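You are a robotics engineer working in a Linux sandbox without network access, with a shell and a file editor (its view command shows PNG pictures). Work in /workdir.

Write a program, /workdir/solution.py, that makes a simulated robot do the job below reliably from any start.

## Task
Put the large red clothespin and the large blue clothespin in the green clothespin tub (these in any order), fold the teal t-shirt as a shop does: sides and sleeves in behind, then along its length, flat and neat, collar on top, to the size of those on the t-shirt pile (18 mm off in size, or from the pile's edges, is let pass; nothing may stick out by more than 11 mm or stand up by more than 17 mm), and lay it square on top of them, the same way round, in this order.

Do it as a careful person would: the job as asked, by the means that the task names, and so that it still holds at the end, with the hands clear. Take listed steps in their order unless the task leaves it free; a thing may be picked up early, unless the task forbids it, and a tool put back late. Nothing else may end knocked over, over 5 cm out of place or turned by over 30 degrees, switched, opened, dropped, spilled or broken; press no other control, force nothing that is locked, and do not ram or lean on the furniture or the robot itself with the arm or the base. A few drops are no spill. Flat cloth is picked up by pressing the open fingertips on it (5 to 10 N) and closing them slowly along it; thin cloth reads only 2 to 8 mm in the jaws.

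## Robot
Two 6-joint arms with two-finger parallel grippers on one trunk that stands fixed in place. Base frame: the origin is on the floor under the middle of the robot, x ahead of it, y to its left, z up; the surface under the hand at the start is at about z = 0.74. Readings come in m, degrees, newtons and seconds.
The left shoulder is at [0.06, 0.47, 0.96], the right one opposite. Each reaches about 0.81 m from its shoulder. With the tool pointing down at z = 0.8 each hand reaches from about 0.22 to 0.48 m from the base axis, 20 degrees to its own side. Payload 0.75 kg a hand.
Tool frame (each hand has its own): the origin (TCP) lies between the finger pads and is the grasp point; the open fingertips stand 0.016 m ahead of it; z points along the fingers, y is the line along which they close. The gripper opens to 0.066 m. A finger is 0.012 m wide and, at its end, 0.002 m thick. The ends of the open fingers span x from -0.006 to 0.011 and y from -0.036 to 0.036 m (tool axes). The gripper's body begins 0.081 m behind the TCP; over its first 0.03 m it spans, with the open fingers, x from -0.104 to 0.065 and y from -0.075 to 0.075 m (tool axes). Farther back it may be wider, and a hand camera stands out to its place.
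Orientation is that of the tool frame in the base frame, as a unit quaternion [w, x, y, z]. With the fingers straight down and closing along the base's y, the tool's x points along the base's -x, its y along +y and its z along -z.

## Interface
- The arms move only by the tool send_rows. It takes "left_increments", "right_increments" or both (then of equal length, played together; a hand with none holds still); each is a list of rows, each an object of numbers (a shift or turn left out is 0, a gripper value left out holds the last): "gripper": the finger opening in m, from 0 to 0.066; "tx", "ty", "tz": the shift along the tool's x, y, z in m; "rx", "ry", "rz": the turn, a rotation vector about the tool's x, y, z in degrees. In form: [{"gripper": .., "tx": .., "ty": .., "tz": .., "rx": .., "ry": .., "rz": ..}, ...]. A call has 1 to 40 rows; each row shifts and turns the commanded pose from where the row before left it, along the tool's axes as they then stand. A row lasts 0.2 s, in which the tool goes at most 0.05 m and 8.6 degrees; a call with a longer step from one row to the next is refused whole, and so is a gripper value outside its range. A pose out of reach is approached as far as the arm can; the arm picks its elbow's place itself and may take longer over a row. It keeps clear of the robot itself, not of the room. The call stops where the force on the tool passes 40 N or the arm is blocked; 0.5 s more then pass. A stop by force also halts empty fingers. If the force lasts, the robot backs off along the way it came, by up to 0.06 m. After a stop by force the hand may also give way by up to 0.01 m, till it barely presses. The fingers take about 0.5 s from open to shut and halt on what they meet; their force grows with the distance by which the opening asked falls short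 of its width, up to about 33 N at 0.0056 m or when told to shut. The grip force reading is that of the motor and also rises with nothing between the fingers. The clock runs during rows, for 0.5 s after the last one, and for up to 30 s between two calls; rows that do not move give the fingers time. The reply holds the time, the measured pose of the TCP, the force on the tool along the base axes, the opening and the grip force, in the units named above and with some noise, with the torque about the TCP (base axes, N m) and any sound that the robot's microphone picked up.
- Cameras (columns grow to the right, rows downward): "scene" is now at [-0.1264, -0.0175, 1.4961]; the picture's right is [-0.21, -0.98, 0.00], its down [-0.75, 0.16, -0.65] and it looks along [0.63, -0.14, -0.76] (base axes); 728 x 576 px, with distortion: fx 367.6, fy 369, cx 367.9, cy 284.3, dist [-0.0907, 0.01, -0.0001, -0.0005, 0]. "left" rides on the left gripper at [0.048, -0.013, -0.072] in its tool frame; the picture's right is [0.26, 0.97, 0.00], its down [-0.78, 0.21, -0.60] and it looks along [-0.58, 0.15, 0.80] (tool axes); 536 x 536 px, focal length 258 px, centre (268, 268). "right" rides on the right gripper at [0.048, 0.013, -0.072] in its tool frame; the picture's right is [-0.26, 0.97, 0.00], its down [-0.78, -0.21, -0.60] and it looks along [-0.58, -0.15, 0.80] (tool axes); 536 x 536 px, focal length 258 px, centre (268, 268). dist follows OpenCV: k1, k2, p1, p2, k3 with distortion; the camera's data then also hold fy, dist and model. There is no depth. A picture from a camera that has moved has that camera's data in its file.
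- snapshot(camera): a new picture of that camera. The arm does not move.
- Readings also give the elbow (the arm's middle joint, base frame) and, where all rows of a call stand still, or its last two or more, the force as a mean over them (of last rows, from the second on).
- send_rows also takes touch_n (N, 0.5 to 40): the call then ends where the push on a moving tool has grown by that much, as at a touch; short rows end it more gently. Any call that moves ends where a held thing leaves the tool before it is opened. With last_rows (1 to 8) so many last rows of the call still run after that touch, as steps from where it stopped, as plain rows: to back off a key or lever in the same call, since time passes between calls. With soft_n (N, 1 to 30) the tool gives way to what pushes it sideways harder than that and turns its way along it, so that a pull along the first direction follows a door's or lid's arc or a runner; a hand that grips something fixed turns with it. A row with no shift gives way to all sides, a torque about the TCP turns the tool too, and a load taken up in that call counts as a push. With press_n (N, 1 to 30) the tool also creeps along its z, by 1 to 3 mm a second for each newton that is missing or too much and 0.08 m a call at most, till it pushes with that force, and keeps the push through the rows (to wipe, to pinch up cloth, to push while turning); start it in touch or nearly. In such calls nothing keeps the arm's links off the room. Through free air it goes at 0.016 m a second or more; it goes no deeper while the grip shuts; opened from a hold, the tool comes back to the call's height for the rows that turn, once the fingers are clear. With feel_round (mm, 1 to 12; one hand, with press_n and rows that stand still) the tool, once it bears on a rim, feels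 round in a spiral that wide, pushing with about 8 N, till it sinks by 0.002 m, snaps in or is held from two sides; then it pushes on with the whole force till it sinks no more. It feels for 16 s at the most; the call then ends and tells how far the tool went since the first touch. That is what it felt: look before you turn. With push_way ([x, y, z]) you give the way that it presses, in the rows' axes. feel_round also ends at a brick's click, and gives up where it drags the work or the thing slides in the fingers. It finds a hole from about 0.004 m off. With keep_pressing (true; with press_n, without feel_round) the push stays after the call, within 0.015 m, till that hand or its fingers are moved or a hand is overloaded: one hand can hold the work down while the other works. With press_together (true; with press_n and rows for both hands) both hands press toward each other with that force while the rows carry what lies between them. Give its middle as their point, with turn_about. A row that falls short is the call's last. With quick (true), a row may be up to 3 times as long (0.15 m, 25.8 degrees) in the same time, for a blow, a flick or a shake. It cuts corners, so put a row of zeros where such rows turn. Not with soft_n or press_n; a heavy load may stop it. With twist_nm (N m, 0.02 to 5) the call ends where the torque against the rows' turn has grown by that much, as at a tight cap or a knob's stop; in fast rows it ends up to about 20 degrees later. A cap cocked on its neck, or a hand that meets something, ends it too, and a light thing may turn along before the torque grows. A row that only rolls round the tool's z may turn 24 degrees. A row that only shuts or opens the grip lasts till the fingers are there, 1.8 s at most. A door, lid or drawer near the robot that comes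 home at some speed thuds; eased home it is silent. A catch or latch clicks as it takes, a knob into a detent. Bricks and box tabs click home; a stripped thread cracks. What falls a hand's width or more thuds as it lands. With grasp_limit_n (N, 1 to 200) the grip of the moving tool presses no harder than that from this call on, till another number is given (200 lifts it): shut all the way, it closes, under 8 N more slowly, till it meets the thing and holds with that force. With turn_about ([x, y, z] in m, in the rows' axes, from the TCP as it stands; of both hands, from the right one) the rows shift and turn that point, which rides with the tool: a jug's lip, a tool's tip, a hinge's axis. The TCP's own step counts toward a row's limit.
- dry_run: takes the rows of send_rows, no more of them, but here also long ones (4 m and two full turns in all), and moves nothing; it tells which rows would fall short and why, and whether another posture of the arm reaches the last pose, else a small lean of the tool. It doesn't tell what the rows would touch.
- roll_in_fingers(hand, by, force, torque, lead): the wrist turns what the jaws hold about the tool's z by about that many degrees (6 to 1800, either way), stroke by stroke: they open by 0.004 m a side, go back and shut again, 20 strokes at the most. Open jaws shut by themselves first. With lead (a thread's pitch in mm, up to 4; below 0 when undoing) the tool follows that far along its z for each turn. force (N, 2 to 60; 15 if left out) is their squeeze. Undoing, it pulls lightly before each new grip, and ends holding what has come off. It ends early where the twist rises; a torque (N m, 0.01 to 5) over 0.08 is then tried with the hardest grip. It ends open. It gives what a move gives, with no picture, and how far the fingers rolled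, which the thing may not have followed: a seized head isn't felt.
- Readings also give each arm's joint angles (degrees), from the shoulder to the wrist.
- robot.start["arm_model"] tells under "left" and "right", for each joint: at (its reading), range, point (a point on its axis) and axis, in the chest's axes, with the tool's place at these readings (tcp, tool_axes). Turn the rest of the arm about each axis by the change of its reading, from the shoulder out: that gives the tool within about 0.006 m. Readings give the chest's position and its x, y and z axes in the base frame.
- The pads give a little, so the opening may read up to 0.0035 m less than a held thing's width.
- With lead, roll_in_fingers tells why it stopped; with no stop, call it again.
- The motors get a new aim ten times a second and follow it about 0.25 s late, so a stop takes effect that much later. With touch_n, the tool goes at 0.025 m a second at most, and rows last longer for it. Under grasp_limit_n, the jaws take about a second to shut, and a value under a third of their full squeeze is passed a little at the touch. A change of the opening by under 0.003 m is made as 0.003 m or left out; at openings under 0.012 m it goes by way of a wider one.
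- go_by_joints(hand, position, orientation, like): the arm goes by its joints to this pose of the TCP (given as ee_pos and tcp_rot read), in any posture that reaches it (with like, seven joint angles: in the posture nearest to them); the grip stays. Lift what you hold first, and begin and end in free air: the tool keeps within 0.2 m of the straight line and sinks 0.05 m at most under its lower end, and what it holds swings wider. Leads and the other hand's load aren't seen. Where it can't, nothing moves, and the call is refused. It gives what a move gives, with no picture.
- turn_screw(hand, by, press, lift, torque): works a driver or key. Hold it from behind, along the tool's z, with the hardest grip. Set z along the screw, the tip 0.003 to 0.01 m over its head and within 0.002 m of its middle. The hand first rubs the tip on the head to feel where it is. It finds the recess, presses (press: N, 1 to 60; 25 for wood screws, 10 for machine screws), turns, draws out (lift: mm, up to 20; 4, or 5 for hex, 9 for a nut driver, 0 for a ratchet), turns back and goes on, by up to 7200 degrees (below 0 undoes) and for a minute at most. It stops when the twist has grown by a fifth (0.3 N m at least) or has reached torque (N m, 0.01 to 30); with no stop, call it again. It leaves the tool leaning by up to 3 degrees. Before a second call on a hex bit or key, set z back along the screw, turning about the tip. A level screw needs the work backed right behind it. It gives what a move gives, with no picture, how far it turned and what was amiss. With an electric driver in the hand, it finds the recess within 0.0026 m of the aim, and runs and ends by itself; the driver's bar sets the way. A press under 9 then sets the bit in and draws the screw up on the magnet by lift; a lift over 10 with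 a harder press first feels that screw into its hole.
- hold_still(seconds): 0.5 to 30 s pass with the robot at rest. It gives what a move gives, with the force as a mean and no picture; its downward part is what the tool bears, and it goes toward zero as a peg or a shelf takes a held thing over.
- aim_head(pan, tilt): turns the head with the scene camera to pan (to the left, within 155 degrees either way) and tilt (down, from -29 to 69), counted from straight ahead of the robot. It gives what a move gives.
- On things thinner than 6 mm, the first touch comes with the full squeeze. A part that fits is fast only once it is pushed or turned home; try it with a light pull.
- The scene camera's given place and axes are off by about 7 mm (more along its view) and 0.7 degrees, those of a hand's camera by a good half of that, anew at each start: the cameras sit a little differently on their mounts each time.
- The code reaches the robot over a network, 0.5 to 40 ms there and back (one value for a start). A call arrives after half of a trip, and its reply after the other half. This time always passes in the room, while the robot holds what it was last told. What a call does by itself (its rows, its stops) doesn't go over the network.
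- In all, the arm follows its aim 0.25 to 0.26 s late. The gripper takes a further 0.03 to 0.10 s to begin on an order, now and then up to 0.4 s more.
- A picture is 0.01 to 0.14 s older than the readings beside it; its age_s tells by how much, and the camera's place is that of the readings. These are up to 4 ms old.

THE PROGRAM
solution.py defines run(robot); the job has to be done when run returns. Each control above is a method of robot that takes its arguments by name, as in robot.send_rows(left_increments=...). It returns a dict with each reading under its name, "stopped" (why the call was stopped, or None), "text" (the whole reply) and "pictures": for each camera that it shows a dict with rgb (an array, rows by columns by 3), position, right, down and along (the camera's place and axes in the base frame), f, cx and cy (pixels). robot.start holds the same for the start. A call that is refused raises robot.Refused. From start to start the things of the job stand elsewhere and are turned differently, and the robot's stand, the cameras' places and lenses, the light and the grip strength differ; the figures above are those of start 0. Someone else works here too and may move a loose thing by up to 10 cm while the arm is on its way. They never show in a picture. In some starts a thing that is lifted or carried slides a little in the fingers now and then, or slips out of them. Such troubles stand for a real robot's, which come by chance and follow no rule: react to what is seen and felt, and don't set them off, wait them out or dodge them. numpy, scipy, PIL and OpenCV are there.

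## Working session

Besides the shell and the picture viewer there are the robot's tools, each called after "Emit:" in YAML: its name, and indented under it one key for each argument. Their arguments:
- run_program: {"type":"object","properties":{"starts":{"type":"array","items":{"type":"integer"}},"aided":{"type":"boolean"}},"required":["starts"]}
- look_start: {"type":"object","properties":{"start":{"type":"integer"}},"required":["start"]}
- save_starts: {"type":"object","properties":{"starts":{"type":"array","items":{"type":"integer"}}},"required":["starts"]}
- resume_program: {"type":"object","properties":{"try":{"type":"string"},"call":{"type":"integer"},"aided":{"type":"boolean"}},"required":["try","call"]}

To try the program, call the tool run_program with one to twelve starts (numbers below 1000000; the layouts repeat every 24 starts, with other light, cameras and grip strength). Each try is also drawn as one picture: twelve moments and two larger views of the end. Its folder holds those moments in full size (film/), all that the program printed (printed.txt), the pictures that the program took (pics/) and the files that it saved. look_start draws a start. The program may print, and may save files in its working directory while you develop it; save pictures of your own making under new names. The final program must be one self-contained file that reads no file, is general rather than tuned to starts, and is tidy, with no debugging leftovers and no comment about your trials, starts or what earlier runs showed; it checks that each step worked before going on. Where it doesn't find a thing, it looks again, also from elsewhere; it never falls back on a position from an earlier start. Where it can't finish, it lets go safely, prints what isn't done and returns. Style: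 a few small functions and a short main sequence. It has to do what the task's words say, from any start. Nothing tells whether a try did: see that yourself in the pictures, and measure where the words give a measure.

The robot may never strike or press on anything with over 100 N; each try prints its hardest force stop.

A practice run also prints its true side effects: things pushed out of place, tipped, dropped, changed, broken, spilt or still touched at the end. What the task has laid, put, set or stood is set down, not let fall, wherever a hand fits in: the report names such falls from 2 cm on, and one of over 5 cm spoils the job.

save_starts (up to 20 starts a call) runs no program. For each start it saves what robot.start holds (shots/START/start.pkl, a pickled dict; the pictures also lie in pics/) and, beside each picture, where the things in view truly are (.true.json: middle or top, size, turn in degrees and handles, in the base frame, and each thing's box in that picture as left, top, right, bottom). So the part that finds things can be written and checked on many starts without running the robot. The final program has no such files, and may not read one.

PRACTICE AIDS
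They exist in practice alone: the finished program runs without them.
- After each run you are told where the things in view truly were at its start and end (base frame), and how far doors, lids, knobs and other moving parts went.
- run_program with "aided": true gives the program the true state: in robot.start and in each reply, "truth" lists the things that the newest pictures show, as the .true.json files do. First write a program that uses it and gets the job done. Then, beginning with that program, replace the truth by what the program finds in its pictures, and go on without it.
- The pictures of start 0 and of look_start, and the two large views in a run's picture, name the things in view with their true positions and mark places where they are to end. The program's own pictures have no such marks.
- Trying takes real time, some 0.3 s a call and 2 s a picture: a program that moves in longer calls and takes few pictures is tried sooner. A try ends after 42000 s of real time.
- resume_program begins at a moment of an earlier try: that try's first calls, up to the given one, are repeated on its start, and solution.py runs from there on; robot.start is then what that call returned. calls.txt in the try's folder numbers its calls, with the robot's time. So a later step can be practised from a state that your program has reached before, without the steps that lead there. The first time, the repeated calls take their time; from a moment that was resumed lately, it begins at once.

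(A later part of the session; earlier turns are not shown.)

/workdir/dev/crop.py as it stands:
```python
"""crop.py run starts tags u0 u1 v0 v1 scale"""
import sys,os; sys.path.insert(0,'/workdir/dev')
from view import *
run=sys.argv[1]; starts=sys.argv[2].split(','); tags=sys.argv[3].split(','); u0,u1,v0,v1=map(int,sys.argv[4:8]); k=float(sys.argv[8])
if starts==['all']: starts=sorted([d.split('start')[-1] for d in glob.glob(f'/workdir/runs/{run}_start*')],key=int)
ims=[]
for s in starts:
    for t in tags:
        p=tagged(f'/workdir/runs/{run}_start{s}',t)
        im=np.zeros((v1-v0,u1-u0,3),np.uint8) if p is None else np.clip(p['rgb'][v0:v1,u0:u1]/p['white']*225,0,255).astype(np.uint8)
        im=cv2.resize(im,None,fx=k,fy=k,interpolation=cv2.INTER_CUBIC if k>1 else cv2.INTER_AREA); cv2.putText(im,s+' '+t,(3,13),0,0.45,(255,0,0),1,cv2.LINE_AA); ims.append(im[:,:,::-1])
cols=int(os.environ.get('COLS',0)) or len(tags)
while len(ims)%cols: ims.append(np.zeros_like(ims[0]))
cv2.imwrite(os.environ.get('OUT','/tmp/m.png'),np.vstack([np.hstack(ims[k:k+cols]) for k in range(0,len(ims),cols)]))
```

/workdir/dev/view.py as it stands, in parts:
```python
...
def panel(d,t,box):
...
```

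```bash
cd /workdir; sed -n 95,274p dev/e015.py; which gcc cc g++ clang tcc rustc go 2>/dev/null; python3 -c "import numba" 2>&1
```

```text
    A.snap(tag=tag + 'mid')
    A.play(leg(-0.12, 0.10 - low), leg(-0.06, 0.05 - low * 0.7, 0.02), leg(0, 0.012, 0.02))
    let_go(A, 0.022)
    return A.snap(tag=tag)

def first_side(A, pic, near, y0, bite):
    m, span, ang = take_fold_line(A, pic, 'B', bite); y0 -= span / 2; yaws = {'left': -90, 'right': 90}
    A.play({**pair([m[0] - 0.04, m[1]], span, ang + 180, 0.90, yaws), 'step': 0.035}, pair([0.52, y0], span, 90, 1.15, yaws), pair([0.68, y0], span, 90, 1.17, yaws, 20), dict(rows=2))
    A.snap(tag='Bhang')
    A.play(*[{**pair([near + x, y0], span, 90, z, yaws), 'step': 0.035} for x, z in ((0.33, 1.07), (0.16, 0.90), (0.04, 0.795), (0, 0.772))])
    let_go(A, 0.022)
    return A.snap(tag='B')

def second_side(A, pic):
    C = cloth(pic); o, ang = edge_line(C, -90, -1, 0.05, 0.36); u, v = unit(ang), unit(ang + 90); print('near edge', o, ang)
    corner, cuff = tip(C[(C - o) @ u < 0.15], v - u, 0.006), tip(C[(C - o) @ u > 0.2], unit(ang + 80), 0.004)
    ring = C[abs(np.linalg.norm(C - cuff, axis=1) - 0.07) < 0.003]; top = heading(cuff - tip(ring, u, 0.003)); print('corner', corner, 'cuff', cuff, top)
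    pts = {'left': corner - v * 0.011 + u * 0.008, 'right': cuff - unit(top) * 0.016 + unit(top + 90) * 0.006}
    yaw0 = {'left': ang + 90, 'right': top}
    pinch(A, {h: square(h, at(p, 0.76), yaw0[h]) for h, p in pts.items()}, 0.03, scene=pic, tag='A')
    turn = {'left': -170 - yaw0['left'], 'right': 180 - 2 * (top - ang - 90)}
    legs = []
    for t in (0.15, 0.35, 0.55, 0.75, 0.9, 1.0):
        leg = {'step': 0.03}
        for h, p in pts.items():
            d = (p - o) @ v - (0.2 if h == 'left' else 0.212)
            q = p + A.off[h] - v * (2 * d - (0.012 if h == 'left' else -0.008)) * (1 - np.cos(np.pi * t)) / 2
            leg[h] = reach(h, at(q, 0.758 + 0.012 * t + 0.8 * d * np.sin(np.pi * t)), yaw0[h] + turn[h] * t)
        legs.append(leg)
    A.play(*legs)
    let_go(A, 0.022)
    return A.snap(tag='A')

def end_over(A, pic, hem):
    """hem=1: hem onto the collar, left hand far; hem=0: collar onto the hem, left hand near"""
    C = cloth(pic, TABLE + 0.008); o, ang, half, length = strip_frame(C, -90, 0.04, 0.36); print('strip', o, ang, half, length)
    u, v = unit(ang), unit(ang + 90)
    if hem:
        pts = {h: tip(C[(C - o) @ u < 0.1], v * s - u, 0.006) + u * 0.014 - v * s * 0.008 for h, s in SIDE.items()}
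        yaw0 = {'left': ang, 'right': ang + 180}; flap = 0.218
    else:
        u, v, o = -u, -v, o + u * length
        pts = {h: tip(C[(C - o) @ u < 0.1], v * s - u * 0.8, 0.004) + u * 0.012 - v * s * 0.006 for h, s in SIDE.items()}
        yaw0 = {'left': ang, 'right': ang + 180}; flap = L - np.mean([(p - o) @ u for p in pts.values()])
    turn = lambda h, t: 180 * SIDE[h] * np.clip((t - (0.5 if h == 'left' and hem else 0.15)) / 0.42, 0, 1)
    pinch(A, {h: leaning(h, at(p, 0.76), yaw0[h], 10, heading(-v * SIDE[h])) for h, p in pts.items()}, 0.036, scene=pic, tag='H', thick=0.008)
    span = np.linalg.norm(pts['left'] - pts['right']) - 0.004; m = (pts['left'] + pts['right']) / 2
    line = lambda y: m + u * (y - m[1]) / u[1]
    def leg(p, z, t, step=0.03):
        return {**{h: reach(h, at(p + A.off[h] + v * s * span / 2, z), yaw0[h] + turn(h, t)) for h, s in SIDE.items()}, 'step': step}
    if hem: A.play(leg(line(0.21), 0.86, 0.2), leg(line(0.235), 1.01, 0.4), leg(line(0.17), 0.99, 0.5))
    else: A.play(leg(line(-0.21), 0.86, 0.2), leg(line(-0.235), 0.98, 0.4), leg(line(-0.15), 0.97, 0.5))
    C = cloth(A.snap(tag='Hapex'))
    far = at(A.truth['neck'], 0) + u * 0.013 if hem else at(np.mean(A.truth['own_corners'][:2], 0), 0) + u * 0.006
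    far = m + u * ((far - m) @ u); print('far end', far, tip(C, u, 0.004))
    end = far - u * (0.035 if hem else L - flap + 0.008)
    A.play(leg(end - u * flap * 0.62, 0.76 + flap * 0.74, 0.65), leg(end - u * flap * 0.22, 0.77 + flap * 0.33, 0.9), leg(end - u * 0.01, 0.80, 1, 0.02), leg(end, 0.782, 1, 0.02))
    let_go(A, 0.025)
    return A.snap(tag='H')

def hang_and_lay(A, pts, yaw0, turn, end, ang, top, tag, first=0.0):
    """lift by the fold, turn, and lay toward the robot so that the fold ends at `end`"""
    pts = {h: p + A.off[h] for h, p in pts.items()}
    m, span, a0 = (pts['left'] + pts['right']) / 2, np.linalg.norm(pts['left'] - pts['right']) + 0.006, heading(pts['left'] - pts['right'])
    a1 = near_angle(ang + 90, a0 + turn, 360); w = unit(ang)
    def leg(p, z, t, step=0.03):
        a = a0 + (a1 - a0) * t
        return {**{h: moved(h, pose_at(at(at(p, 0) + unit(a) * s * span / 2, z), yaw0[h] + a - a0, 15 * t, a - 90 * (1 + s))) for h, s in SIDE.items()}, 'step': step}
    back = unit(a0 - 90) * first
    A.play(leg(m + back * 0.4, 0.88, 0), leg(m + back, 1.03, 0), dict(rows=1))
    A.snap(tag=tag + 'up')
    A.play(leg((m + end + w * 0.29) / 2, top + 0.30, 0.7 if turn else 0.5), leg(end + w * 0.30, top + 0.295, 1), dict(rows=3))
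    A.snap(tag=tag + 'hang'); A.snap('right', tag + 'hangr')
    A.play(*[leg(end + w * x, top + 0.016 + z, 1, 0.022) for x, z in ((0.265, 0.245), (0.225, 0.215), (0.12, 0.115), (0.04, 0.05), (0, 0.018))])
    let_go(A, 0.025)

def by_middle(A, pic, along):
    C = cloth(pic, TABLE + 0.008); o, ang, half, length = strip_frame(C, -90, 0.08, 0.36); print('strip', o, ang, half, length)
    u, v = unit(ang), unit(ang + 90); um = length / 2 - 0.005
    edge = ends(C, o, v, u, um); inset = 0.016 if along else 0.008
    pts = {'left': o + u * um + v * (edge[1] - inset), 'right': o + u * um + v * (edge[0] + inset)}
    yaw0 = {h: ang + (90 if along else 0) for h in HANDS}
    P = {h: leaning(h, at(p, 0.76), yaw0[h], 0 if along else 8, heading(-v * SIDE[h]), 15 * (along and h == 'right')) for h, p in pts.items()}
    pinch(A, P, 0.04, scene=pic, tag='M', thick=0.008)
    hang_and_lay(A, pts, yaw0, 90, np.array([0.34, 0.09, 0]), 0, TABLE, 'M')
    return A.snap(tag='pack')

def by_fold(A, pic, ang0, yaw0, turn, end, ang1, top, tag):
    C = cloth(pic, TABLE + 0.012); o, ang, half, length = strip_frame(C, ang0, 0.03, 0.15); print('pack', o, ang, half, length)
    u, v = unit(ang), unit(ang + 90)
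    pts = {h: o + v * s * (half - 0.02) + u * (ends(C, o, u, v, s * (half - 0.025))[0] + 0.008) for h, s in SIDE.items()}
    yaw0 = {h: ang + y for h, y in yaw0.items()}
    P = {h: leaning(h, at(p, 0.76), yaw0[h], 10, ang, 15 * (ang0 == 90 and h == 'left')) for h, p in pts.items()}
    pinch(A, P, 0.045, scene=pic, tag=tag, thick=0.012)
    hang_and_lay(A, pts, yaw0, turn, end, ang1, top, tag, 0.12)

def trail_round(A, pic):
    C = cloth(pic, TABLE + 0.012); o, ang, half, length = strip_frame(C, -90, 0.03, 0.15); print('pack', o, ang, half, length)
    u, v = unit(ang), unit(ang + 90); p = o + v * 0.025 + u * (ends(C, o, u, v, 0.025)[0] + 0.008)
    pinch(A, {'left': leaning('left', at(p, 0.76), ang + 90, 10, ang)}, 0.045, scene=pic, tag='U', thick=0.012)
    legs = []; yaw = ang + 90
    for k in range(9):
        p = p + unit(yaw + 90 - 62) * 0.030; yaw -= 10
        legs.append(dict(left=reach('left', at(p, 0.785), yaw), step=0.02))
    A.play(*legs, dict(left=shifted(legs[-1]['left'], -UP * 0.012)))
    let_go(A, 0.025)
    return A.snap(tag='pack')

def by_sides(A, pic, ang0, flip, c, pyaw, leans):
    C = cloth(pic, TABLE + 0.012); o, ang, half, length = strip_frame(C, ang0, 0.06, 0.17); print('pack', o, ang, half, length)
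    u, v = unit(ang), unit(ang + 90); length = ((C - o) @ u).max()
    along = 0.045 if flip else length - 0.05
    edge = ends(C, o, v, u, along); edge = {'left': edge[1], 'right': edge[0]}
    for k, lean in enumerate(leans):
        opening = 0.055 if lean < 25 else 0.05
        pts = {h: o + u * along + v * (edge[h] - s * (opening / 2 * np.cos(np.radians(lean)) - 0.008 + 0.008 * (lean > 40))) for h, s in SIDE.items()}
        yaw0 = {h: ang - 180 * s * flip for h, s in SIDE.items()}
        P = {h: moved(h, pose_at(at(p, 0.76), yaw0[h], lean, ang - 90 * SIDE[h])) for h, p in pts.items()}
        pinch(A, P, opening, scene=pic, tag=f'T{k}', thick=0.016)
        pts = {h: p + A.off[h] for h, p in pts.items()}
        span = np.linalg.norm(pts['left'] - pts['right']) - 0.006; m = (pts['left'] + pts['right']) / 2
        def leg(p, z, a, t, tilt, step=0.03):
            return {**{h: moved(h, pose_at(at(at(p, 0) + unit(a + 90) * s * span / 2, z), yaw0[h] + a - ang + 180 * s * flip * t, tilt, a - 90 * s)) for h, s in SIDE.items()}, 'step': step}
        d = u if flip else -u
        A.play(leg(m + d * 0.015, 0.84, ang, 0.05, lean, 0.02), dict(rows=1)); A.snap(tag=f'T{k}up'); [A.snap(h, f'T{k}up{h[0]}') for h in HANDS]
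        if min(p[2] for p in A.truth['own_corners'] + [A.truth['neck']]) > 0.748 and A.truth['neck'][2] > 0.765 or k == len(leans) - 1: break
        A.play(leg(m, 0.775, ang, 0, lean, 0.02)); let_go(A, 0.04); pic = A.snap(tag=f'T{k}back')
    hang = (length - 0.045 if flip else length - 0.05); w = unit(pyaw); start = c - w * (L / 2 + 0.005); top = 0.782 + 0.016
    A.play(leg(m + d * 0.10, 0.77 + hang, ang, 0.4, 65), leg(m + d * 0.10, top + hang + 0.05, ang, 0.5, 70), leg(start + w * 0.0, top + hang + 0.04, pyaw, 0.55, 70), dict(rows=2))
    A.snap(tag='Thang')
    A.play(*[leg(start + w * (hang + 0.005) * x, top + 0.012 + hang * z, pyaw, t, tilt, 0.02) for x, z, t, tilt in ((0.02, 0.97, 0.55, 70), (0.3, 0.78, 0.65, 65), (0.62, 0.5, 0.8, 58), (0.9, 0.18, 0.95, 50), (1.0, 0.0, 1, 48))])
    A.snap(tag='Tlaid')
    A.play({**{h: shifted(A.cmd[h], UP * 0.006) for h in HANDS}, 'left_grip': 0.025, 'right_grip': 0.025, 'rows': 2},
           {**{h: shifted(A.cmd[h], UP * 0.015 + unit(pyaw + 90) * s * 0.035) for h, s in SIDE.items()}, 'step': 0.015})
    park(A)

def run(robot):
    A = Arms(robot)
    T = {t['name']: t for t in robot.start['truth']}
    k = STARTS.index(LAYOUT[tuple(T['peg tub']['top'][:2])])
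    plan = 'ZZCZZZCCCZCZ'[k]; j = 'ZZCZZZCCCZCZ'[:k].count(plan); bite = (0.036, 0.046)[k % 2]
    print('variant', plan, j, bite)
    A.call('aim_head', pan=0, tilt=46)
    park(A)
    pic = A.snap(tag='start'); view = top_view(pic, 0.752); front = table_front(pic)
    seen = [GRID[largest(colour_mask(view, c) * (GRID[..., 1] < 0.42) * (GRID[..., 1] > -0.1)) > 0].mean(0) for c in ('red', 'blue')]
    A.fix = at(np.mean([T[f'large {c} clothespin']['centre'][:2] for c in ('red', 'blue')], 0) - np.mean(seen, 0), 0); print('fix', A.fix, 'front', front)
    near = max(0.285, front + A.fix[0] + 0.025)
    clear_table(A, T); park(A, ['left'])
    open_by_sleeves(A)
    pic = open_by_hem(A)
    pic = turn_across(A, pic, near, 0.19)
    if plan == 'Z':
        e = (-0.155, -0.175)[j % 2]
        for i in range(3):
            pic = z_fold(A, pic, near + 0.225, 0.26, e, (0, 0.035)[j // 2 % 2], f'Z{i}', bite, i > 0)
            o, ang, half, length = strip_frame(cloth(pic), -90, 0.04, 0.36); print('Z result', e, 2 * half, ang, length)
            if abs(2 * half - 0.208) < 0.014: break
            e += np.clip(2 * (2 * half - 0.208), -0.03, 0.03) * (2 * half < 0.235 or 0.5)
        pic = by_middle(A, pic, j % 3 != 1)
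    else:
        pic = second_side(A, first_side(A, pic, near + 0.01, 0.19 if plan == 'H' else 0.23, bite))
        pic = end_over(A, pic, plan == 'H')
        if plan == 'H': pic = trail_round(A, pic)
        else:
            by_fold(A, pic, 90, {'left': -90, 'right': -90}, -90, np.array([0.34, 0.09, 0]), 0, TABLE, 'M'); pic = A.snap(tag='pack')
    c, yaw, _ = see_pile(A, 'p0')
    left = cloth(pic)[:, 1].min() - 0.045
    for i in range(2):
        goal = np.array([near + 0.13, left - W / 2 - 0.01, 0])
        if abs(c[1] - goal[1]) < 0.025: break
        push_pile(A, c, yaw, goal, 0, 15)
        c, yaw, pic = see_pile(A, 'p1')
    park(A, ['right']); pic = A.snap(tag='pack2')
    leans = [(15, 30, 45), (30, 45, 15), (45, 30, 15)][j % 3]
    if plan == 'H': by_sides(A, pic, 5, 1, c, yaw, leans)
    elif j % 2: by_sides(A, pic, 0, 0, c, yaw, leans)
    else: by_fold(A, pic, 0, {'left': 90, 'right': -90}, 0, c - unit(yaw) * (L / 2 - 0.004), yaw, 0.781, 'T')
    A.snap(tag='end')
    A.play(dict(right=reach('right', at(c - unit(yaw) * 0.10, 0.98), yaw), right_grip=0.066)); A.snap('right', 'endr')
Traceback (most recent call last):
  File "<string>", line 1, in <module>
    import numba
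ModuleNotFoundError: No module named 'numba'
```

```bash
cd /workdir; for r in 014 015 016; do for s in 0 1 3 4 5 6 7 10 15 16 17 23; do echo -n "$r/$s: "; grep -m1 variant runs/${r}_start$s/log.txt | tr '\n' ' '; ls runs/${r}_start$s | grep tag_ | sed 's/tag_//; s/.npz//' | grep -v 'pre\|^Z\|heap\|^hang\|lay1\|start\|stretch\|flat' | tr '\n' ' '; echo; done; done
```

```text
014/0: variant 0 0 0 0 A Ahold Al Ar B Bhang Bl Br H Hapex Hl Hr R Thang Tl Tlaid Tlaidl Tlaidr Tr end endr p0 p1 pack 
014/1: variant 1 1 0 0 A Ahold Al Ar B Bhang Bl Br H Hapex Hl Hr R Thang Tl Tlaid Tlaidl Tlaidr Tr end endr p0 p1 pack 
014/3: variant 0 2 1 0 A Ahold Al Ar B Bhang Bl Br H Hapex Hl Hr R Thang Tl Tlaid Tlaidl Tlaidr Tr end endr p0 p1 pack 
014/4: variant 1 0 1 0 A Ahold Al Ar B Bhang Bl Br H Hapex Hl Hr R Thang Tl Tlaid Tlaidl Tlaidr Tr end endr p0 p1 pack 
014/5: variant 0 1 0 1 A Ahold Al Ar B Bhang Bl Br H Hapex Hl Hr R p0 p1 pack 
014/6: variant 1 2 0 1 A Ahold Al Ar B Bhang Bl Br H Hapex Hl Hr R Tl Tr p0 p1 pack 
014/7: variant 0 0 1 1 A Ahold Al Ar B Bhang Bl Br H Hapex Hl Hr R Thang Tl Tlaid Tlaidl Tlaidr Tr end endr p0 p1 pack 
014/10: variant 1 1 1 1 A Ahold Al Ar B Bhang Bl Br H Hapex Hl Hr R Thang Tl Tlaid Tlaidl Tlaidr Tr end endr p0 p1 pack 
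014/15: variant 0 2 0 2 A Ahold Al Ar B Bhang Bl Br H Hapex Hl Hr R Thang Tl Tlaid Tlaidl Tlaidr Tr end endr p0 p1 pack 
014/16: variant 1 0 0 2 A Ahold Al Ar B Bhang Bl Br Hl Hr R 
014/17: variant 0 1 1 2 A Ahold Al Ar B Bhang Bl Br H Hapex Hl Hr R Thang Tl Tlaid Tlaidl Tlaidr Tr end endr p0 p1 pack 
014/23: variant 1 2 1 2 A Ahold Al Ar B Bhang Bl Br H Hapex Hl Hr R Thang Tl Tlaid Tlaidl Tlaidr Tr end endr p0 p1 pack 
015/0: variant Z 0 0.036 Mhang Mhangr Ml Mr Mup R Thang Thangr Tl Tr Tup end endr p0 p1 pack pack2 
015/1: variant Z 1 0.046 Mhang Mhangr Ml Mr Mup R T0back T0l T0r T0up T0upl T0upr T1back T1l T1r T1up T1upl T1upr T2l T2r T2up T2upl T2upr Thang Tlaid end endr p0 p1 pack pack2 
015/3: variant C 0 0.036 A Al Ar B B0l B0r Bhang H Hapex Hl Hr Mhang Mhangr Ml Mr Mup R Thang Thangr Tl Tr Tup end endr p0 p1 pack pack2 
015/4: variant Z 2 0.046 Mhang Mhangr Ml Mr Mup R Thang Thangr Tl Tr Tup end endr p0 p1 pack pack2 
015/5: variant Z 3 0.036 Mhang Mhangr Ml Mr Mup R T0back T0l T0r T0up T0upl T0upr T1back T1l T1r T1up T1upl T1upr T2l T2r T2up T2upl T2upr Thang Tlaid end endr p0 p1 pack pack2 
015/6: variant Z 4 0.046 Mhang Mhangr Ml Mr Mup R Thang Thangr Tl Tr Tup end endr p0 p1 pack pack2 
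015/7: variant C 1 0.036 A Al Ar B B0l B0r Bhang H Hapex Hl Hr Mhang Mhangr Ml Mr Mup R T0back T0l T0r T0up T0upl T0upr T1back T1l T1r T1up T1upl T1upr T2l T2r T2up T2upl T2upr Thang Tlaid end endr p0 p1 pack pack2 
015/10: variant C 2 0.046 A Al Ar B B0l B0r Bhang H Hapex Hl Hr Mhang Mhangr Ml Mr Mup R Thang Thangr Tl Tr Tup end endr p0 p1 pack pack2 
015/15: variant C 3 0.036 A Al Ar B B0l B0r Bhang H Hapex Hl Hr Mhang Mhangr Ml Mr Mup R T0back T0l T0r T0up T0upl T0upr T1back T1l T1r T1up T1upl T1upr T2l T2r T2up T2upl T2upr Thang Tlaid end endr p0 p1 pack pack2 
015/16: variant Z 5 0.046 Mhang Mhangr Ml Mr Mup R T0back T0l T0r T0up T0upl T0upr T1back T1l T1r T1up T1upl T1upr T2l T2r T2up T2upl T2upr Thang Tlaid end endr p0 p1 pack pack2 
015/17: variant C 4 0.036 A Al Ar B B0l B0r Bhang H Hapex Hl Hr Mhang Mhangr Ml Mr Mup R Thang Thangr Tl Tr Tup end endr p0 p1 pack pack2 
015/23: variant Z 6 0.046 Mhang Mhangr Ml Mr Mup R Thang Thangr Tl Tr Tup end endr p0 p1 pack pack2 
016/0: variant M 0.05 65 Mhang Mhangr Ml Mlaid Mr Mup R Thang Tl Tlaid Tr Tup end endr p0 p1 pack pack2 
016/1: variant M 0.05 20 Mhang Mhangr Ml Mlaid Mr Mup R Sl Sr Sup Thang Tl Tlaid Tr Tup end endr p0 p1 pack pack2 packS 
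016/3: variant S 0.045 60 Mhang Mhangr Ml Mlaid Mmid Mr Mup R Thang Tl Tlaid Tr Tup end endr p0 p1 pack pack2 
016/4: variant M 0.035 65 Mhang Mhangr Ml Mlaid Mr Mup R Sl Sr Sup Thang Tl Tlaid Tr Tup end endr p0 p1 pack pack2 packS 
016/5: variant M 0.035 40 Mhang Mhangr Ml Mlaid Mr Mup R Sl Sr Sup Thang Tl Tlaid Tr Tup end endr p0 p1 pack pack2 packS 
016/6: variant S 0.03 60 Mhang Mhangr Ml Mlaid Mmid Mr Mup R Thang Tl Tlaid Tr Tup end endr p0 p1 pack pack2 
016/7: variant M 0.05 65 Mhang Mhangr Ml Mlaid Mr Mup R Sl Sr Sup Thang Tl Tlaid Tr Tup end endr p0 p1 pack pack2 packS 
016/10: variant M 0.02 65 Mhang Mhangr Ml Mlaid Mr Mup R Sl Sr Sup Thang Tl Tlaid Tr Tup end endr p0 p1 pack pack2 packS 
016/15: variant M 0.035 15 Mhang Mhangr Ml Mlaid Mr Mup R Sl Sr Sup Thang Tl Tlaid Tr Tup end endr p0 p1 pack pack2 packS 
016/16: variant S 0.045 20 Mhang Mhangr Ml Mlaid Mmid Mr Mup R Thang Tl Tlaid Tr Tup end endr p0 p1 pack pack2 
016/17: variant M 0.045 45 Mhang Mhangr Ml Mlaid Mr Mup R Sl Sr Sup Thang Tl Tlaid Tr Tup end endr p0 p1 pack pack2 packS 
016/23: variant S 0.04 60 Mhang Mhangr Ml Mlaid Mmid Mr Mup R Thang Tl Tlaid Tr Tup end endr p0 p1 pack pack2 
```

```bash
cd /workdir; COLS=6 python3 dev/view.py 017 all Z0 0.22 0.58 -0.22 0.45 0.0022 0.748; cp /tmp/m.png /tmp/m1.png; COLS=4 python3 dev/view.py 016 3,6,16,23 pack 0.2 0.65 -0.15 0.35 0.0014 0.755;  cp /tmp/m.png /tmp/m2.png; OUT=/tmp/m3.png COLS=8 python3 dev/crop.py 016 3,6,16,23 Mup,Mhang,Mmid,Mlaid 180 560 20 400 0.62; sed -n '/def .*shoulder/,/^def run/p' dev/e016.py | head -70
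```

```text
def by_shoulders(A, pic, deep, tilt, end):
    o, ang, half, length = strip_frame(cloth(pic, TABLE + 0.008), -90, 0.08, 0.36); print('strip', o, ang, half, length)
    back = 0.047 + deep * 0.7
    m, leg, least = grip_sides(A, pic, o, ang, length - back, deep, 'M'); tilt = max(tilt, least); w = unit(0); roll = 40 * (tilt > 30)
    hang = length - back; top = L - back; end = end + w * top
    A.play(leg(m - unit(ang) * 0.04, 0.90, ang, least), leg(m - unit(ang) * 0.10, TABLE + hang + 0.025, ang, least, step=0.04), dict(rows=1)); A.snap(tag='Mup')
    A.play(leg([0.47, 0.07], TABLE + hang + 0.03, -45, (least + tilt) / 2, roll / 2), leg([0.52, end[1]], TABLE + hang + 0.03, 0, tilt, roll), dict(rows=2)); A.snap(tag='Mhang'); A.snap('right', 'Mhangr')
    path = [(back + 0.06, hang + 0.025), (back + 0.02, hang - 0.015), (back - 0.07, hang - 0.08), (0.045 - top, top + 0.055), (-0.04 - top, top - 0.01), (-0.025 - top, top - 0.035)]
    A.play(*[leg(end + w * x, TABLE + z, 0, tilt, roll, 0.025) for x, z in path]); A.snap(tag='Mmid')
    A.play(*[leg(end + w * x, TABLE + z, 0, min(tilt, 42 + z * 200), roll * r, 0.022) for x, z, r in ((-0.09, 0.09, 0.9), (-0.035, 0.045, 0.7), (-0.003, 0.024, 0.5), (0, 0.02, 0))])
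    A.snap(tag='Mlaid')
    slide_off(A, 0, deep + 0.01 if tilt > 30 else 0.01)
    return A.snap(tag='pack')

def packet(pic):
    C = cloth(pic, TABLE + 0.012); u = unit(0)
    for _ in range(2):
        U = C @ u; o = C[U < U.min() + 0.05]; v = np.cross(UP, u)
        o = u * np.percentile(U, 4) + v * ((o @ v).max() + (o @ v).min()) / 2
        far = sum(ends(C, o, v, u, 0.17)) / 2; u = unit(heading(u * 0.15 + v * far))
    v = np.cross(UP, u); widths = [np.ptp(ends(C, o, v, u, a)) for a in (0.04, 0.11, 0.17)]; length = ((C - o) @ u).max()
    print('packet', o, heading(u), np.array(widths), length)
    return C, o, heading(u), widths, length

def relay(A, pic):
    C, o, ang, widths, length = packet(pic); u, v = unit(ang), unit(ang + 90)
    along = np.mean([ends(C, o, u, v, s * 0.1)[1] for s in (1, -1)]) - 0.017
    pinch(A, {h: leaning(h, at(o + u * along + v * s * 0.103, 0.76), ang, 0, 0) for h, s in SIDE.items()}, 0.04, scene=pic, tag='S', thick=0.012)
    leg = lambda a, z, half: {**{h: leaning(h, at(o + A.off[h] + u * a + v * s * half, 0.756 + z), ang, 15, ang - 90 * s) for h, s in SIDE.items()}, 'step': 0.025}
    A.play(leg(along - 0.02, 0.08, 0.105), leg(0.08, along - 0.03, 0.1), dict(rows=2)); A.snap(tag='Sup')
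    A.play(leg(0.09, along - 0.05, 0.08), leg(0.14, 0.115, 0.08), leg(along - 0.025, 0.06, 0.1), leg(along, 0.02, 0.107))
    let_go(A, 0.022)
    return A.snap(tag='packS')

def by_collar_end(A, pic, c, pyaw, deep):
    C, o, ang, widths, length = packet(pic); u, w = unit(ang), unit(pyaw); hang = length - 0.06; top = 0.781
    m, leg, least = grip_sides(A, pic, o, ang, hang, deep, 'T', 0.014)
    A.play(leg(m - u * 0.015, 0.82, ang, 35, 15, 0.02), dict(rows=1)); A.snap(tag='Tup')
    start = c - w * (L / 2 + 0.015)
    A.play(leg(m - u * 0.11, TABLE + hang, ang, 60, 55), leg(m - u * 0.12, top + hang + 0.04, ang, 60, 65), leg(start, top + hang + 0.035, pyaw, 60, 65), dict(rows=2)); A.snap(tag='Thang')
    A.play(*[leg(start + w * (hang + 0.015) * x, top + 0.02 + (hang - 0.02) * z, pyaw, 58, r, 0.02) for x, z, r in ((0.03, 0.97, 65), (0.3, 0.8, 60), (0.62, 0.52, 50), (0.9, 0.18, 35), (1.0, 0.03, 25), (1.0, 0.0, 0))])
    A.snap(tag='Tlaid')
    slide_off(A, pyaw, deep + 0.01)

VARIANTS = [('M', 0.05, 65), ('M', 0.05, 20), ('S', 0.045, 60), ('M', 0.035, 65), ('M', 0.035, 40), ('S', 0.03, 60), ('M', 0.05, 65), ('M', 0.02, 65), ('M', 0.035, 15), ('S', 0.045, 20), ('M', 0.045, 45), ('S', 0.04, 60)]

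def run(robot):
```

View /tmp/m1.png

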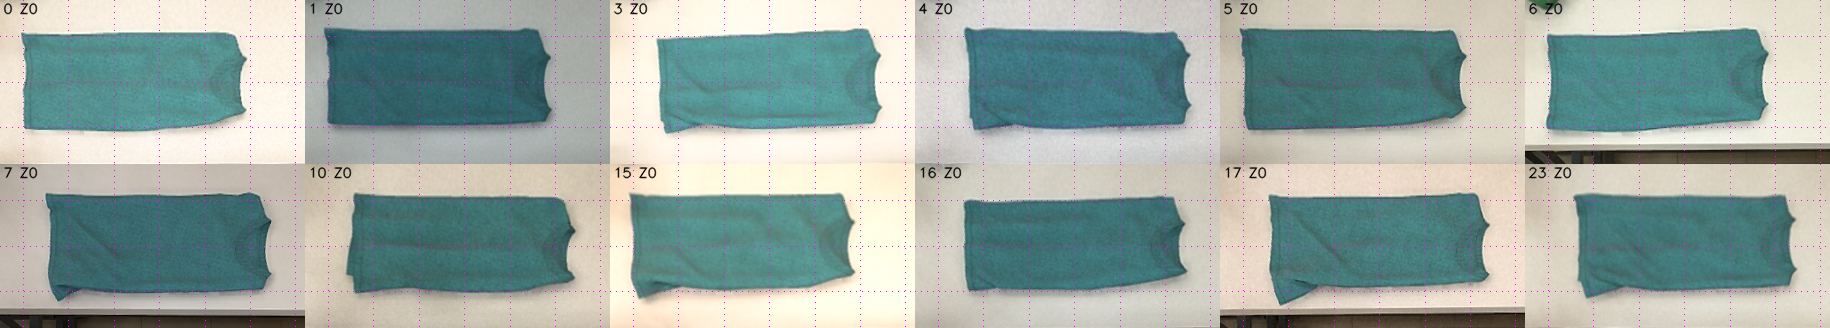

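View /tmp/m2.png

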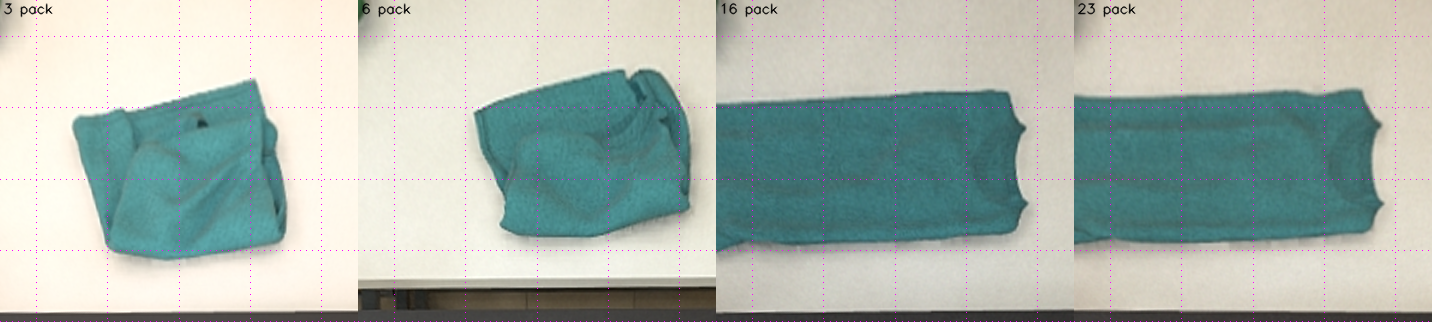

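View /tmp/m3.png

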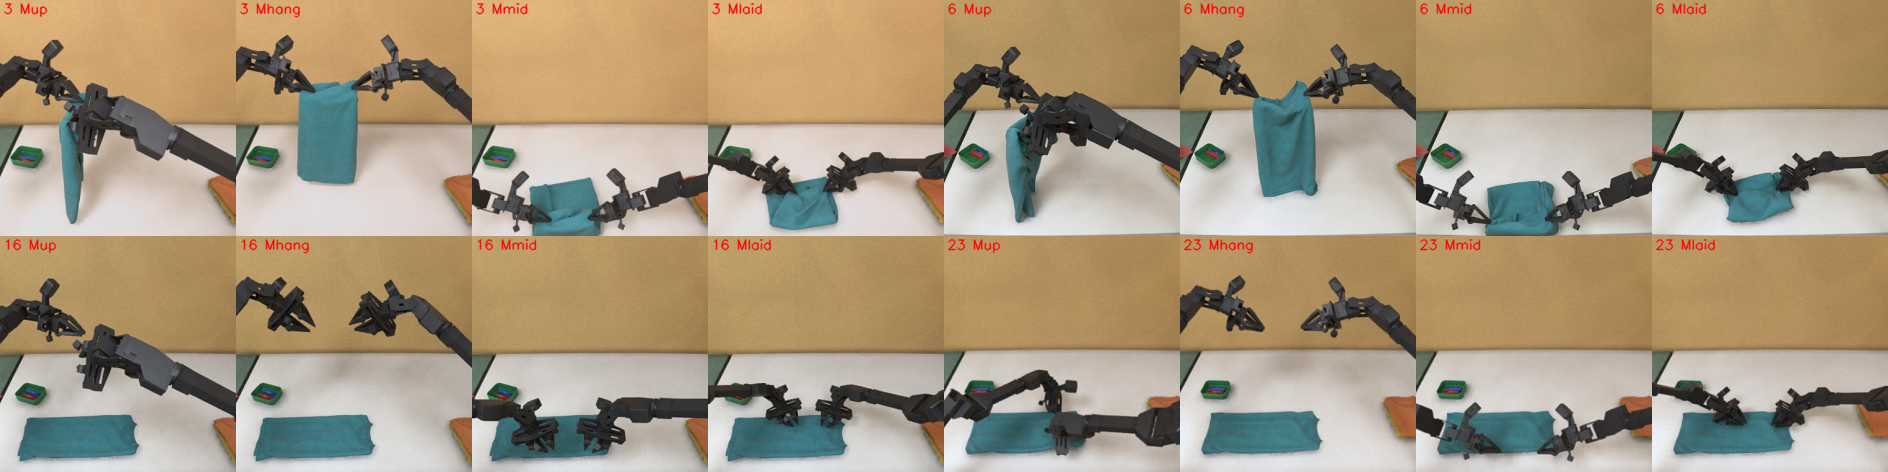

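```bash
cd /workdir; COLS=5 python3 dev/view.py 015 3,7,10,15,17 A,H 0.22 0.58 -0.32 0.30 0.0016 0.75; python3 - <<'E'
import cv2,numpy as np,sys
sys.path.insert(0,'/workdir/dev'); from view import *
box=[0.22,0.58,-0.32,0.30,0.0016,0.75]
rows=[np.hstack([panel(f'/workdir/runs/015_start{s}',t,box) for s in (3,7,10,15,17)]) for t in ('A','H')]
cv2.imwrite('/tmp/m1.png',np.vstack(rows))
E
COLS=6 python3 dev/view.py 017 all end 0.2 0.6 -0.38 0.04 0.0014 0.795; cp /tmp/m.png /tmp/m2.png
```

```text
(no output)
```

View /tmp/m1.png

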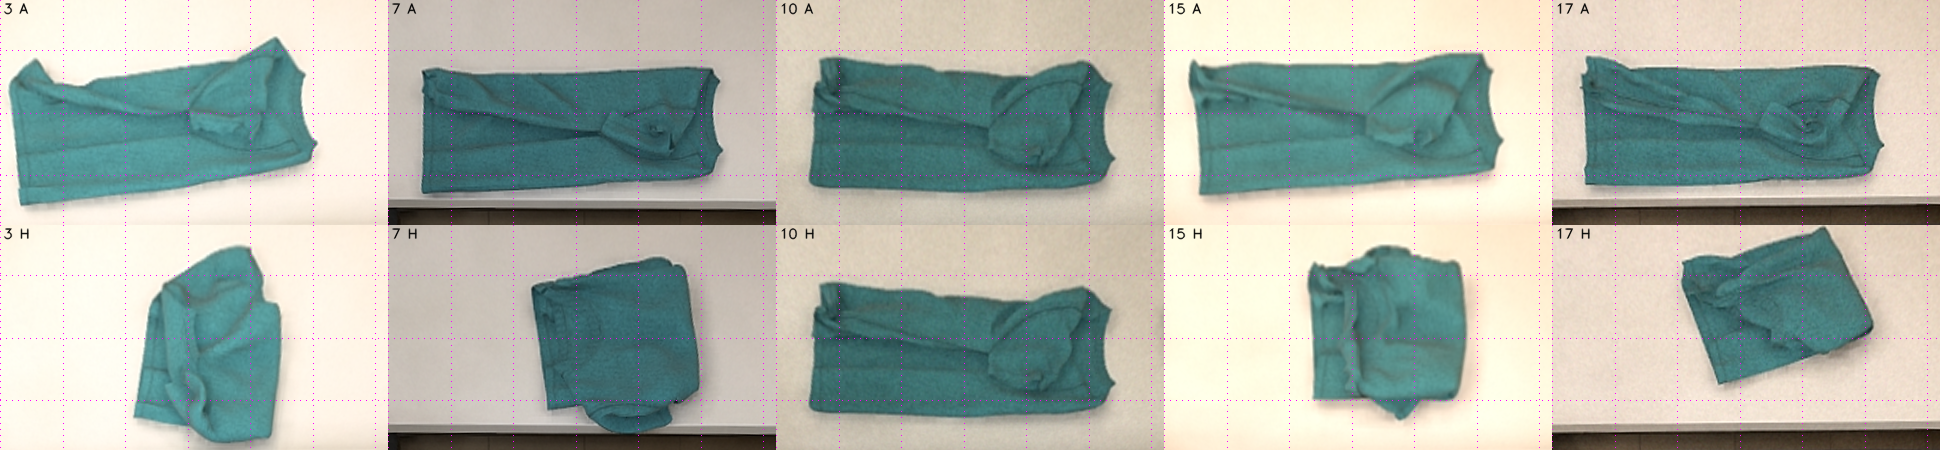

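View /tmp/m2.png

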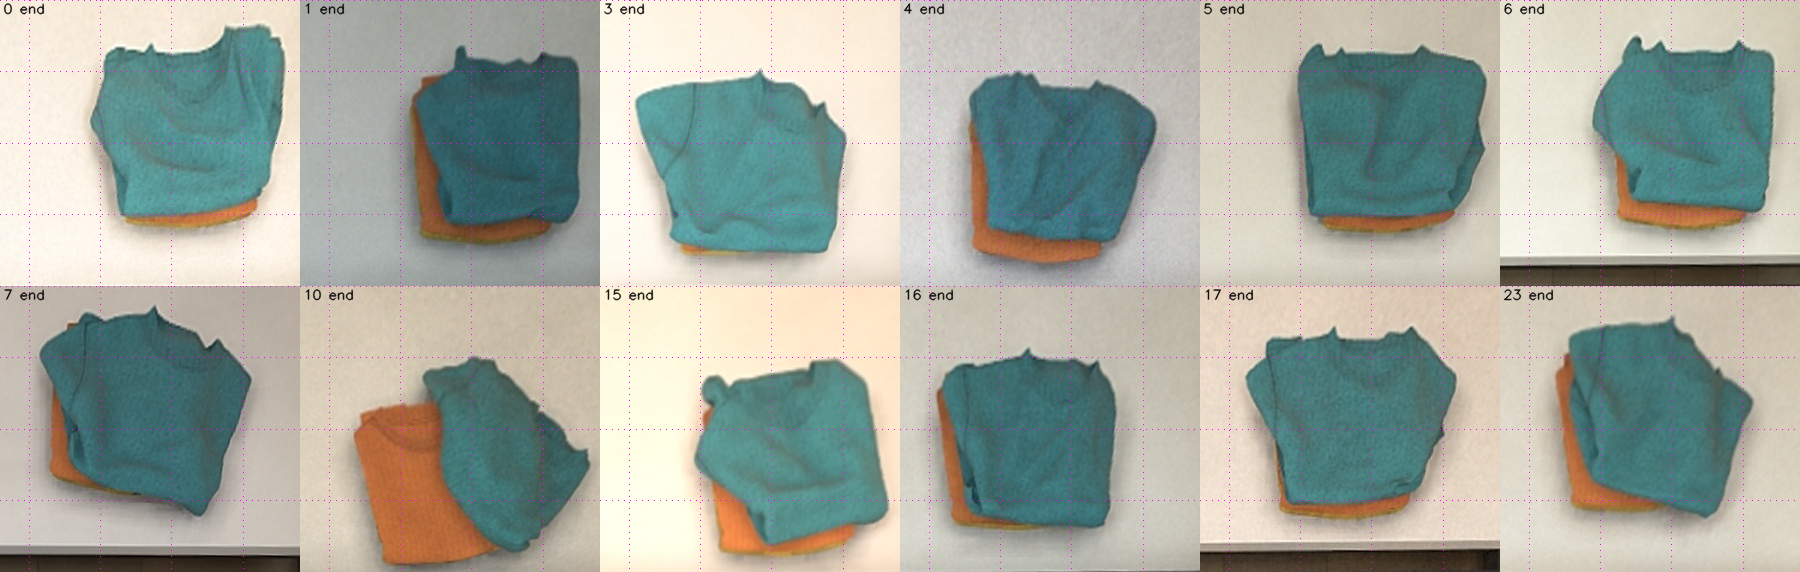

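```bash
cd /workdir; OUT=/tmp/m1.png COLS=6 python3 dev/crop.py 017 0,16,3,17,1,7 Z0hang,Z0mid,Z0 130 500 70 400 0.85; for s in 0 1 3 4 5 6 7 10 15 16 17 23; do echo "== $s $(grep -m1 variant runs/017_start$s/log.txt)"; grep -v '!!' runs/017_start$s/log.txt | grep -E 'pinched Z|Z0hang|Z0mid|scene Z0 |Z result' | sed 's/snap scene//; s/open=.*//'; done
```

```text
== 0 variant D1
pinched Z00 [0.0034, 0.0054]
#46  Z0hang own=[[0.52, 0.405, 1.103], [0.486, 0.388, 0.89], [0.51, 0.028, 0.795], [0.551, 0.024, 1.025]] neck=[0.524, -0.072, 1.057] 
#48  Z0mid own=[[0.267, 0.404, 0.863], [0.309, 0.393, 0.744], [0.399, 0.038, 0.741], [0.294, 0.023, 0.776]] neck=[0.242, -0.08, 0.816] 
#52  Z0 own=[[0.451, 0.398, 0.742], [0.372, 0.387, 0.741], [0.456, 0.046, 0.741], [0.359, 0.023, 0.749]] neck=[0.393, -0.079, 0.742] 
Z result -0.172 0.209 -89.101 0.488
== 1 variant D2
pinched Z00 [0.0067, 0.0055]
#46  Z0hang own=[[0.507, 0.403, 1.115], [0.486, 0.392, 0.883], [0.51, 0.026, 0.788], [0.551, 0.023, 1.035]] neck=[0.515, -0.073, 1.051] 
#48  Z0mid own=[[0.257, 0.406, 0.877], [0.314, 0.394, 0.743], [0.41, 0.033, 0.741], [0.285, 0.025, 0.78]] neck=[0.236, -0.078, 0.824] 
#52  Z0 own=[[0.472, 0.399, 0.742], [0.388, 0.39, 0.742], [0.473, 0.039, 0.741], [0.369, 0.023, 0.754]] neck=[0.397, -0.077, 0.742] 
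Z result -0.172 0.208 -89.949 0.492
== 3 variant T2
pinched Z00 [0.005, 0.0034]
#47  Z0hang own=[[0.519, 0.335, 1.087], [0.484, 0.335, 0.883], [0.525, -0.023, 0.795], [0.568, -0.033, 1.036]] neck=[0.509, -0.127, 1.054] 
#49  Z0mid own=[[0.259, 0.338, 0.852], [0.298, 0.333, 0.742], [0.411, -0.01, 0.749], [0.31, -0.038, 0.785]] neck=[0.245, -0.134, 0.823] 
#53  Z0 own=[[0.434, 0.333, 0.742], [0.356, 0.33, 0.742], [0.459, -0.01, 0.746], [0.37, -0.048, 0.746]] neck=[0.402, -0.135, 0.742] 
Z result -0.172 0.202 -88.761 0.485
== 4 variant T4
pinched Z00 [0.0054, 0.0046]
#50  Z0hang own=[[0.511, 0.339, 1.12], [0.486, 0.325, 0.879], [0.51, -0.046, 0.796], [0.542, -0.044, 1.008]] neck=[0.519, -0.141, 1.062] 
#52  Z0mid own=[[0.263, 0.338, 0.88], [0.304, 0.322, 0.742], [0.399, -0.035, 0.741], [0.295, -0.046, 0.767]] neck=[0.255, -0.146, 0.826] 
#56  Z0 own=[[0.478, 0.333, 0.742], [0.361, 0.32, 0.742], [0.447, -0.029, 0.741], [0.358, -0.044, 0.747]] neck=[0.41, -0.146, 0.742] 
Z result -0.172 0.213 -90.565 0.488
== 5 variant D1
pinched Z00 [0.0051, 0.0046]
#46  Z0hang own=[[0.515, 0.405, 1.109], [0.488, 0.393, 0.882], [0.51, 0.025, 0.795], [0.531, 0.019, 1.015]] neck=[0.519, -0.073, 1.059] 
#48  Z0mid own=[[0.262, 0.402, 0.868], [0.307, 0.389, 0.742], [0.404, 0.026, 0.743], [0.273, 0.016, 0.765]] neck=[0.239, -0.082, 0.824] 
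#52  Z0 own=[[0.458, 0.403, 0.742], [0.361, 0.389, 0.742], [0.455, 0.034, 0.741], [0.357, 0.021, 0.76]] neck=[0.402, -0.076, 0.742] 
Z result -0.172 0.215 -89.351 0.487
== 6 variant D2
pinched Z00 [0.0042, 0.0049]
#46  Z0hang own=[[0.517, 0.394, 1.096], [0.494, 0.394, 0.888], [0.5, 0.033, 0.796], [0.544, 0.023, 1.022]] neck=[0.509, -0.072, 1.06] 
#48  Z0mid own=[[0.268, 0.396, 0.86], [0.302, 0.404, 0.742], [0.401, 0.046, 0.741], [0.288, 0.021, 0.773]] neck=[0.238, -0.072, 0.818] 
#52  Z0 own=[[0.447, 0.392, 0.743], [0.354, 0.397, 0.742], [0.457, 0.053, 0.741], [0.371, 0.018, 0.753]] neck=[0.406, -0.076, 0.742] 
Z result -0.172 0.207 -87.392 0.482
== 7 variant T2
pinched Z00 [0.0054, 0.0054]
#46  Z0hang own=[[0.508, 0.34, 1.112], [0.479, 0.34, 0.894], [0.524, -0.024, 0.792], [0.559, -0.042, 1.026]] neck=[0.506, -0.13, 1.055] 
#48  Z0mid own=[[0.254, 0.341, 0.869], [0.284, 0.332, 0.742], [0.409, -0.025, 0.744], [0.291, -0.045, 0.771]] neck=[0.239, -0.135, 0.822] 
#52  Z0 own=[[0.465, 0.338, 0.742], [0.335, 0.33, 0.742], [0.462, -0.02, 0.741], [0.371, -0.041, 0.747]] neck=[0.397, -0.136, 0.742] 
Z result -0.172 0.211 -90.248 0.487
== 10 variant T1
pinched Z00 [0.0054, 0.0048]
#46  Z0hang own=[[0.517, 0.332, 1.1], [0.468, 0.337, 0.894], [0.505, -0.013, 0.785], [0.544, -0.052, 1.024]] neck=[0.524, -0.121, 1.042] 
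#48  Z0mid own=[[0.274, 0.339, 0.86], [0.298, 0.347, 0.742], [0.409, -0.007, 0.743], [0.286, -0.049, 0.782]] neck=[0.239, -0.125, 0.805] 
#52  Z0 own=[[0.453, 0.337, 0.742], [0.36, 0.346, 0.742], [0.464, 0.0, 0.741], [0.367, -0.048, 0.753]] neck=[0.381, -0.123, 0.742] 
Z result -0.172 0.206 -91.017 0.491
== 15 variant D2
pinched Z00 [0.0072, 0.0046]
#46  Z0hang own=[[0.516, 0.4, 1.112], [0.484, 0.381, 0.89], [0.499, 0.023, 0.799], [0.54, 0.017, 1.031]] neck=[0.515, -0.072, 1.059] 
#48  Z0mid own=[[0.267, 0.403, 0.872], [0.296, 0.393, 0.742], [0.398, 0.028, 0.747], [0.268, 0.02, 0.776]] neck=[0.246, -0.073, 0.811] 
#52  Z0 own=[[0.465, 0.402, 0.742], [0.338, 0.389, 0.742], [0.457, 0.035, 0.746], [0.362, 0.021, 0.749]] neck=[0.395, -0.07, 0.742] 
Z result -0.172 0.2 -89.385 0.483
== 16 variant T2
pinched Z00 [0.0043, 0.0046]
#46  Z0hang own=[[0.511, 0.334, 1.097], [0.475, 0.334, 0.886], [0.499, -0.031, 0.786], [0.534, -0.048, 1.019]] neck=[0.517, -0.132, 1.049] 
#48  Z0mid own=[[0.256, 0.332, 0.854], [0.303, 0.332, 0.742], [0.396, -0.03, 0.741], [0.276, -0.053, 0.771]] neck=[0.234, -0.141, 0.813] 
#52  Z0 own=[[0.448, 0.333, 0.742], [0.379, 0.33, 0.742], [0.46, -0.023, 0.741], [0.361, -0.046, 0.751]] neck=[0.393, -0.137, 0.742] 
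Z result -0.172 0.193 -88.857 0.484
== 17 variant T4
pinched Z00 [0.005, 0.0047]
#46  Z0hang own=[[0.522, 0.335, 1.111], [0.461, 0.347, 0.895], [0.502, -0.002, 0.782], [0.556, -0.042, 1.027]] neck=[0.514, -0.123, 1.033] 
#48  Z0mid own=[[0.262, 0.338, 0.868], [0.276, 0.342, 0.744], [0.408, 0.001, 0.746], [0.29, -0.047, 0.781]] neck=[0.249, -0.13, 0.806] 
#52  Z0 own=[[0.46, 0.335, 0.742], [0.323, 0.337, 0.742], [0.449, 0.002, 0.743], [0.376, -0.048, 0.747]] neck=[0.389, -0.13, 0.742] 
Z result -0.172 0.197 -88.061 0.478
== 23 variant T1
pinched Z00 [0.0064, 0.0058]
#46  Z0hang own=[[0.512, 0.338, 1.12], [0.465, 0.321, 0.885], [0.508, -0.045, 0.799], [0.541, -0.044, 1.019]] neck=[0.517, -0.139, 1.062] 
#48  Z0mid own=[[0.263, 0.341, 0.88], [0.297, 0.322, 0.742], [0.411, -0.033, 0.743], [0.28, -0.042, 0.772]] neck=[0.255, -0.142, 0.825] 
#52  Z0 own=[[0.482, 0.337, 0.742], [0.35, 0.321, 0.742], [0.474, -0.029, 0.741], [0.359, -0.037, 0.746]] neck=[0.407, -0.137, 0.742] 
Z result -0.172 0.202 -89.888 0.476
```

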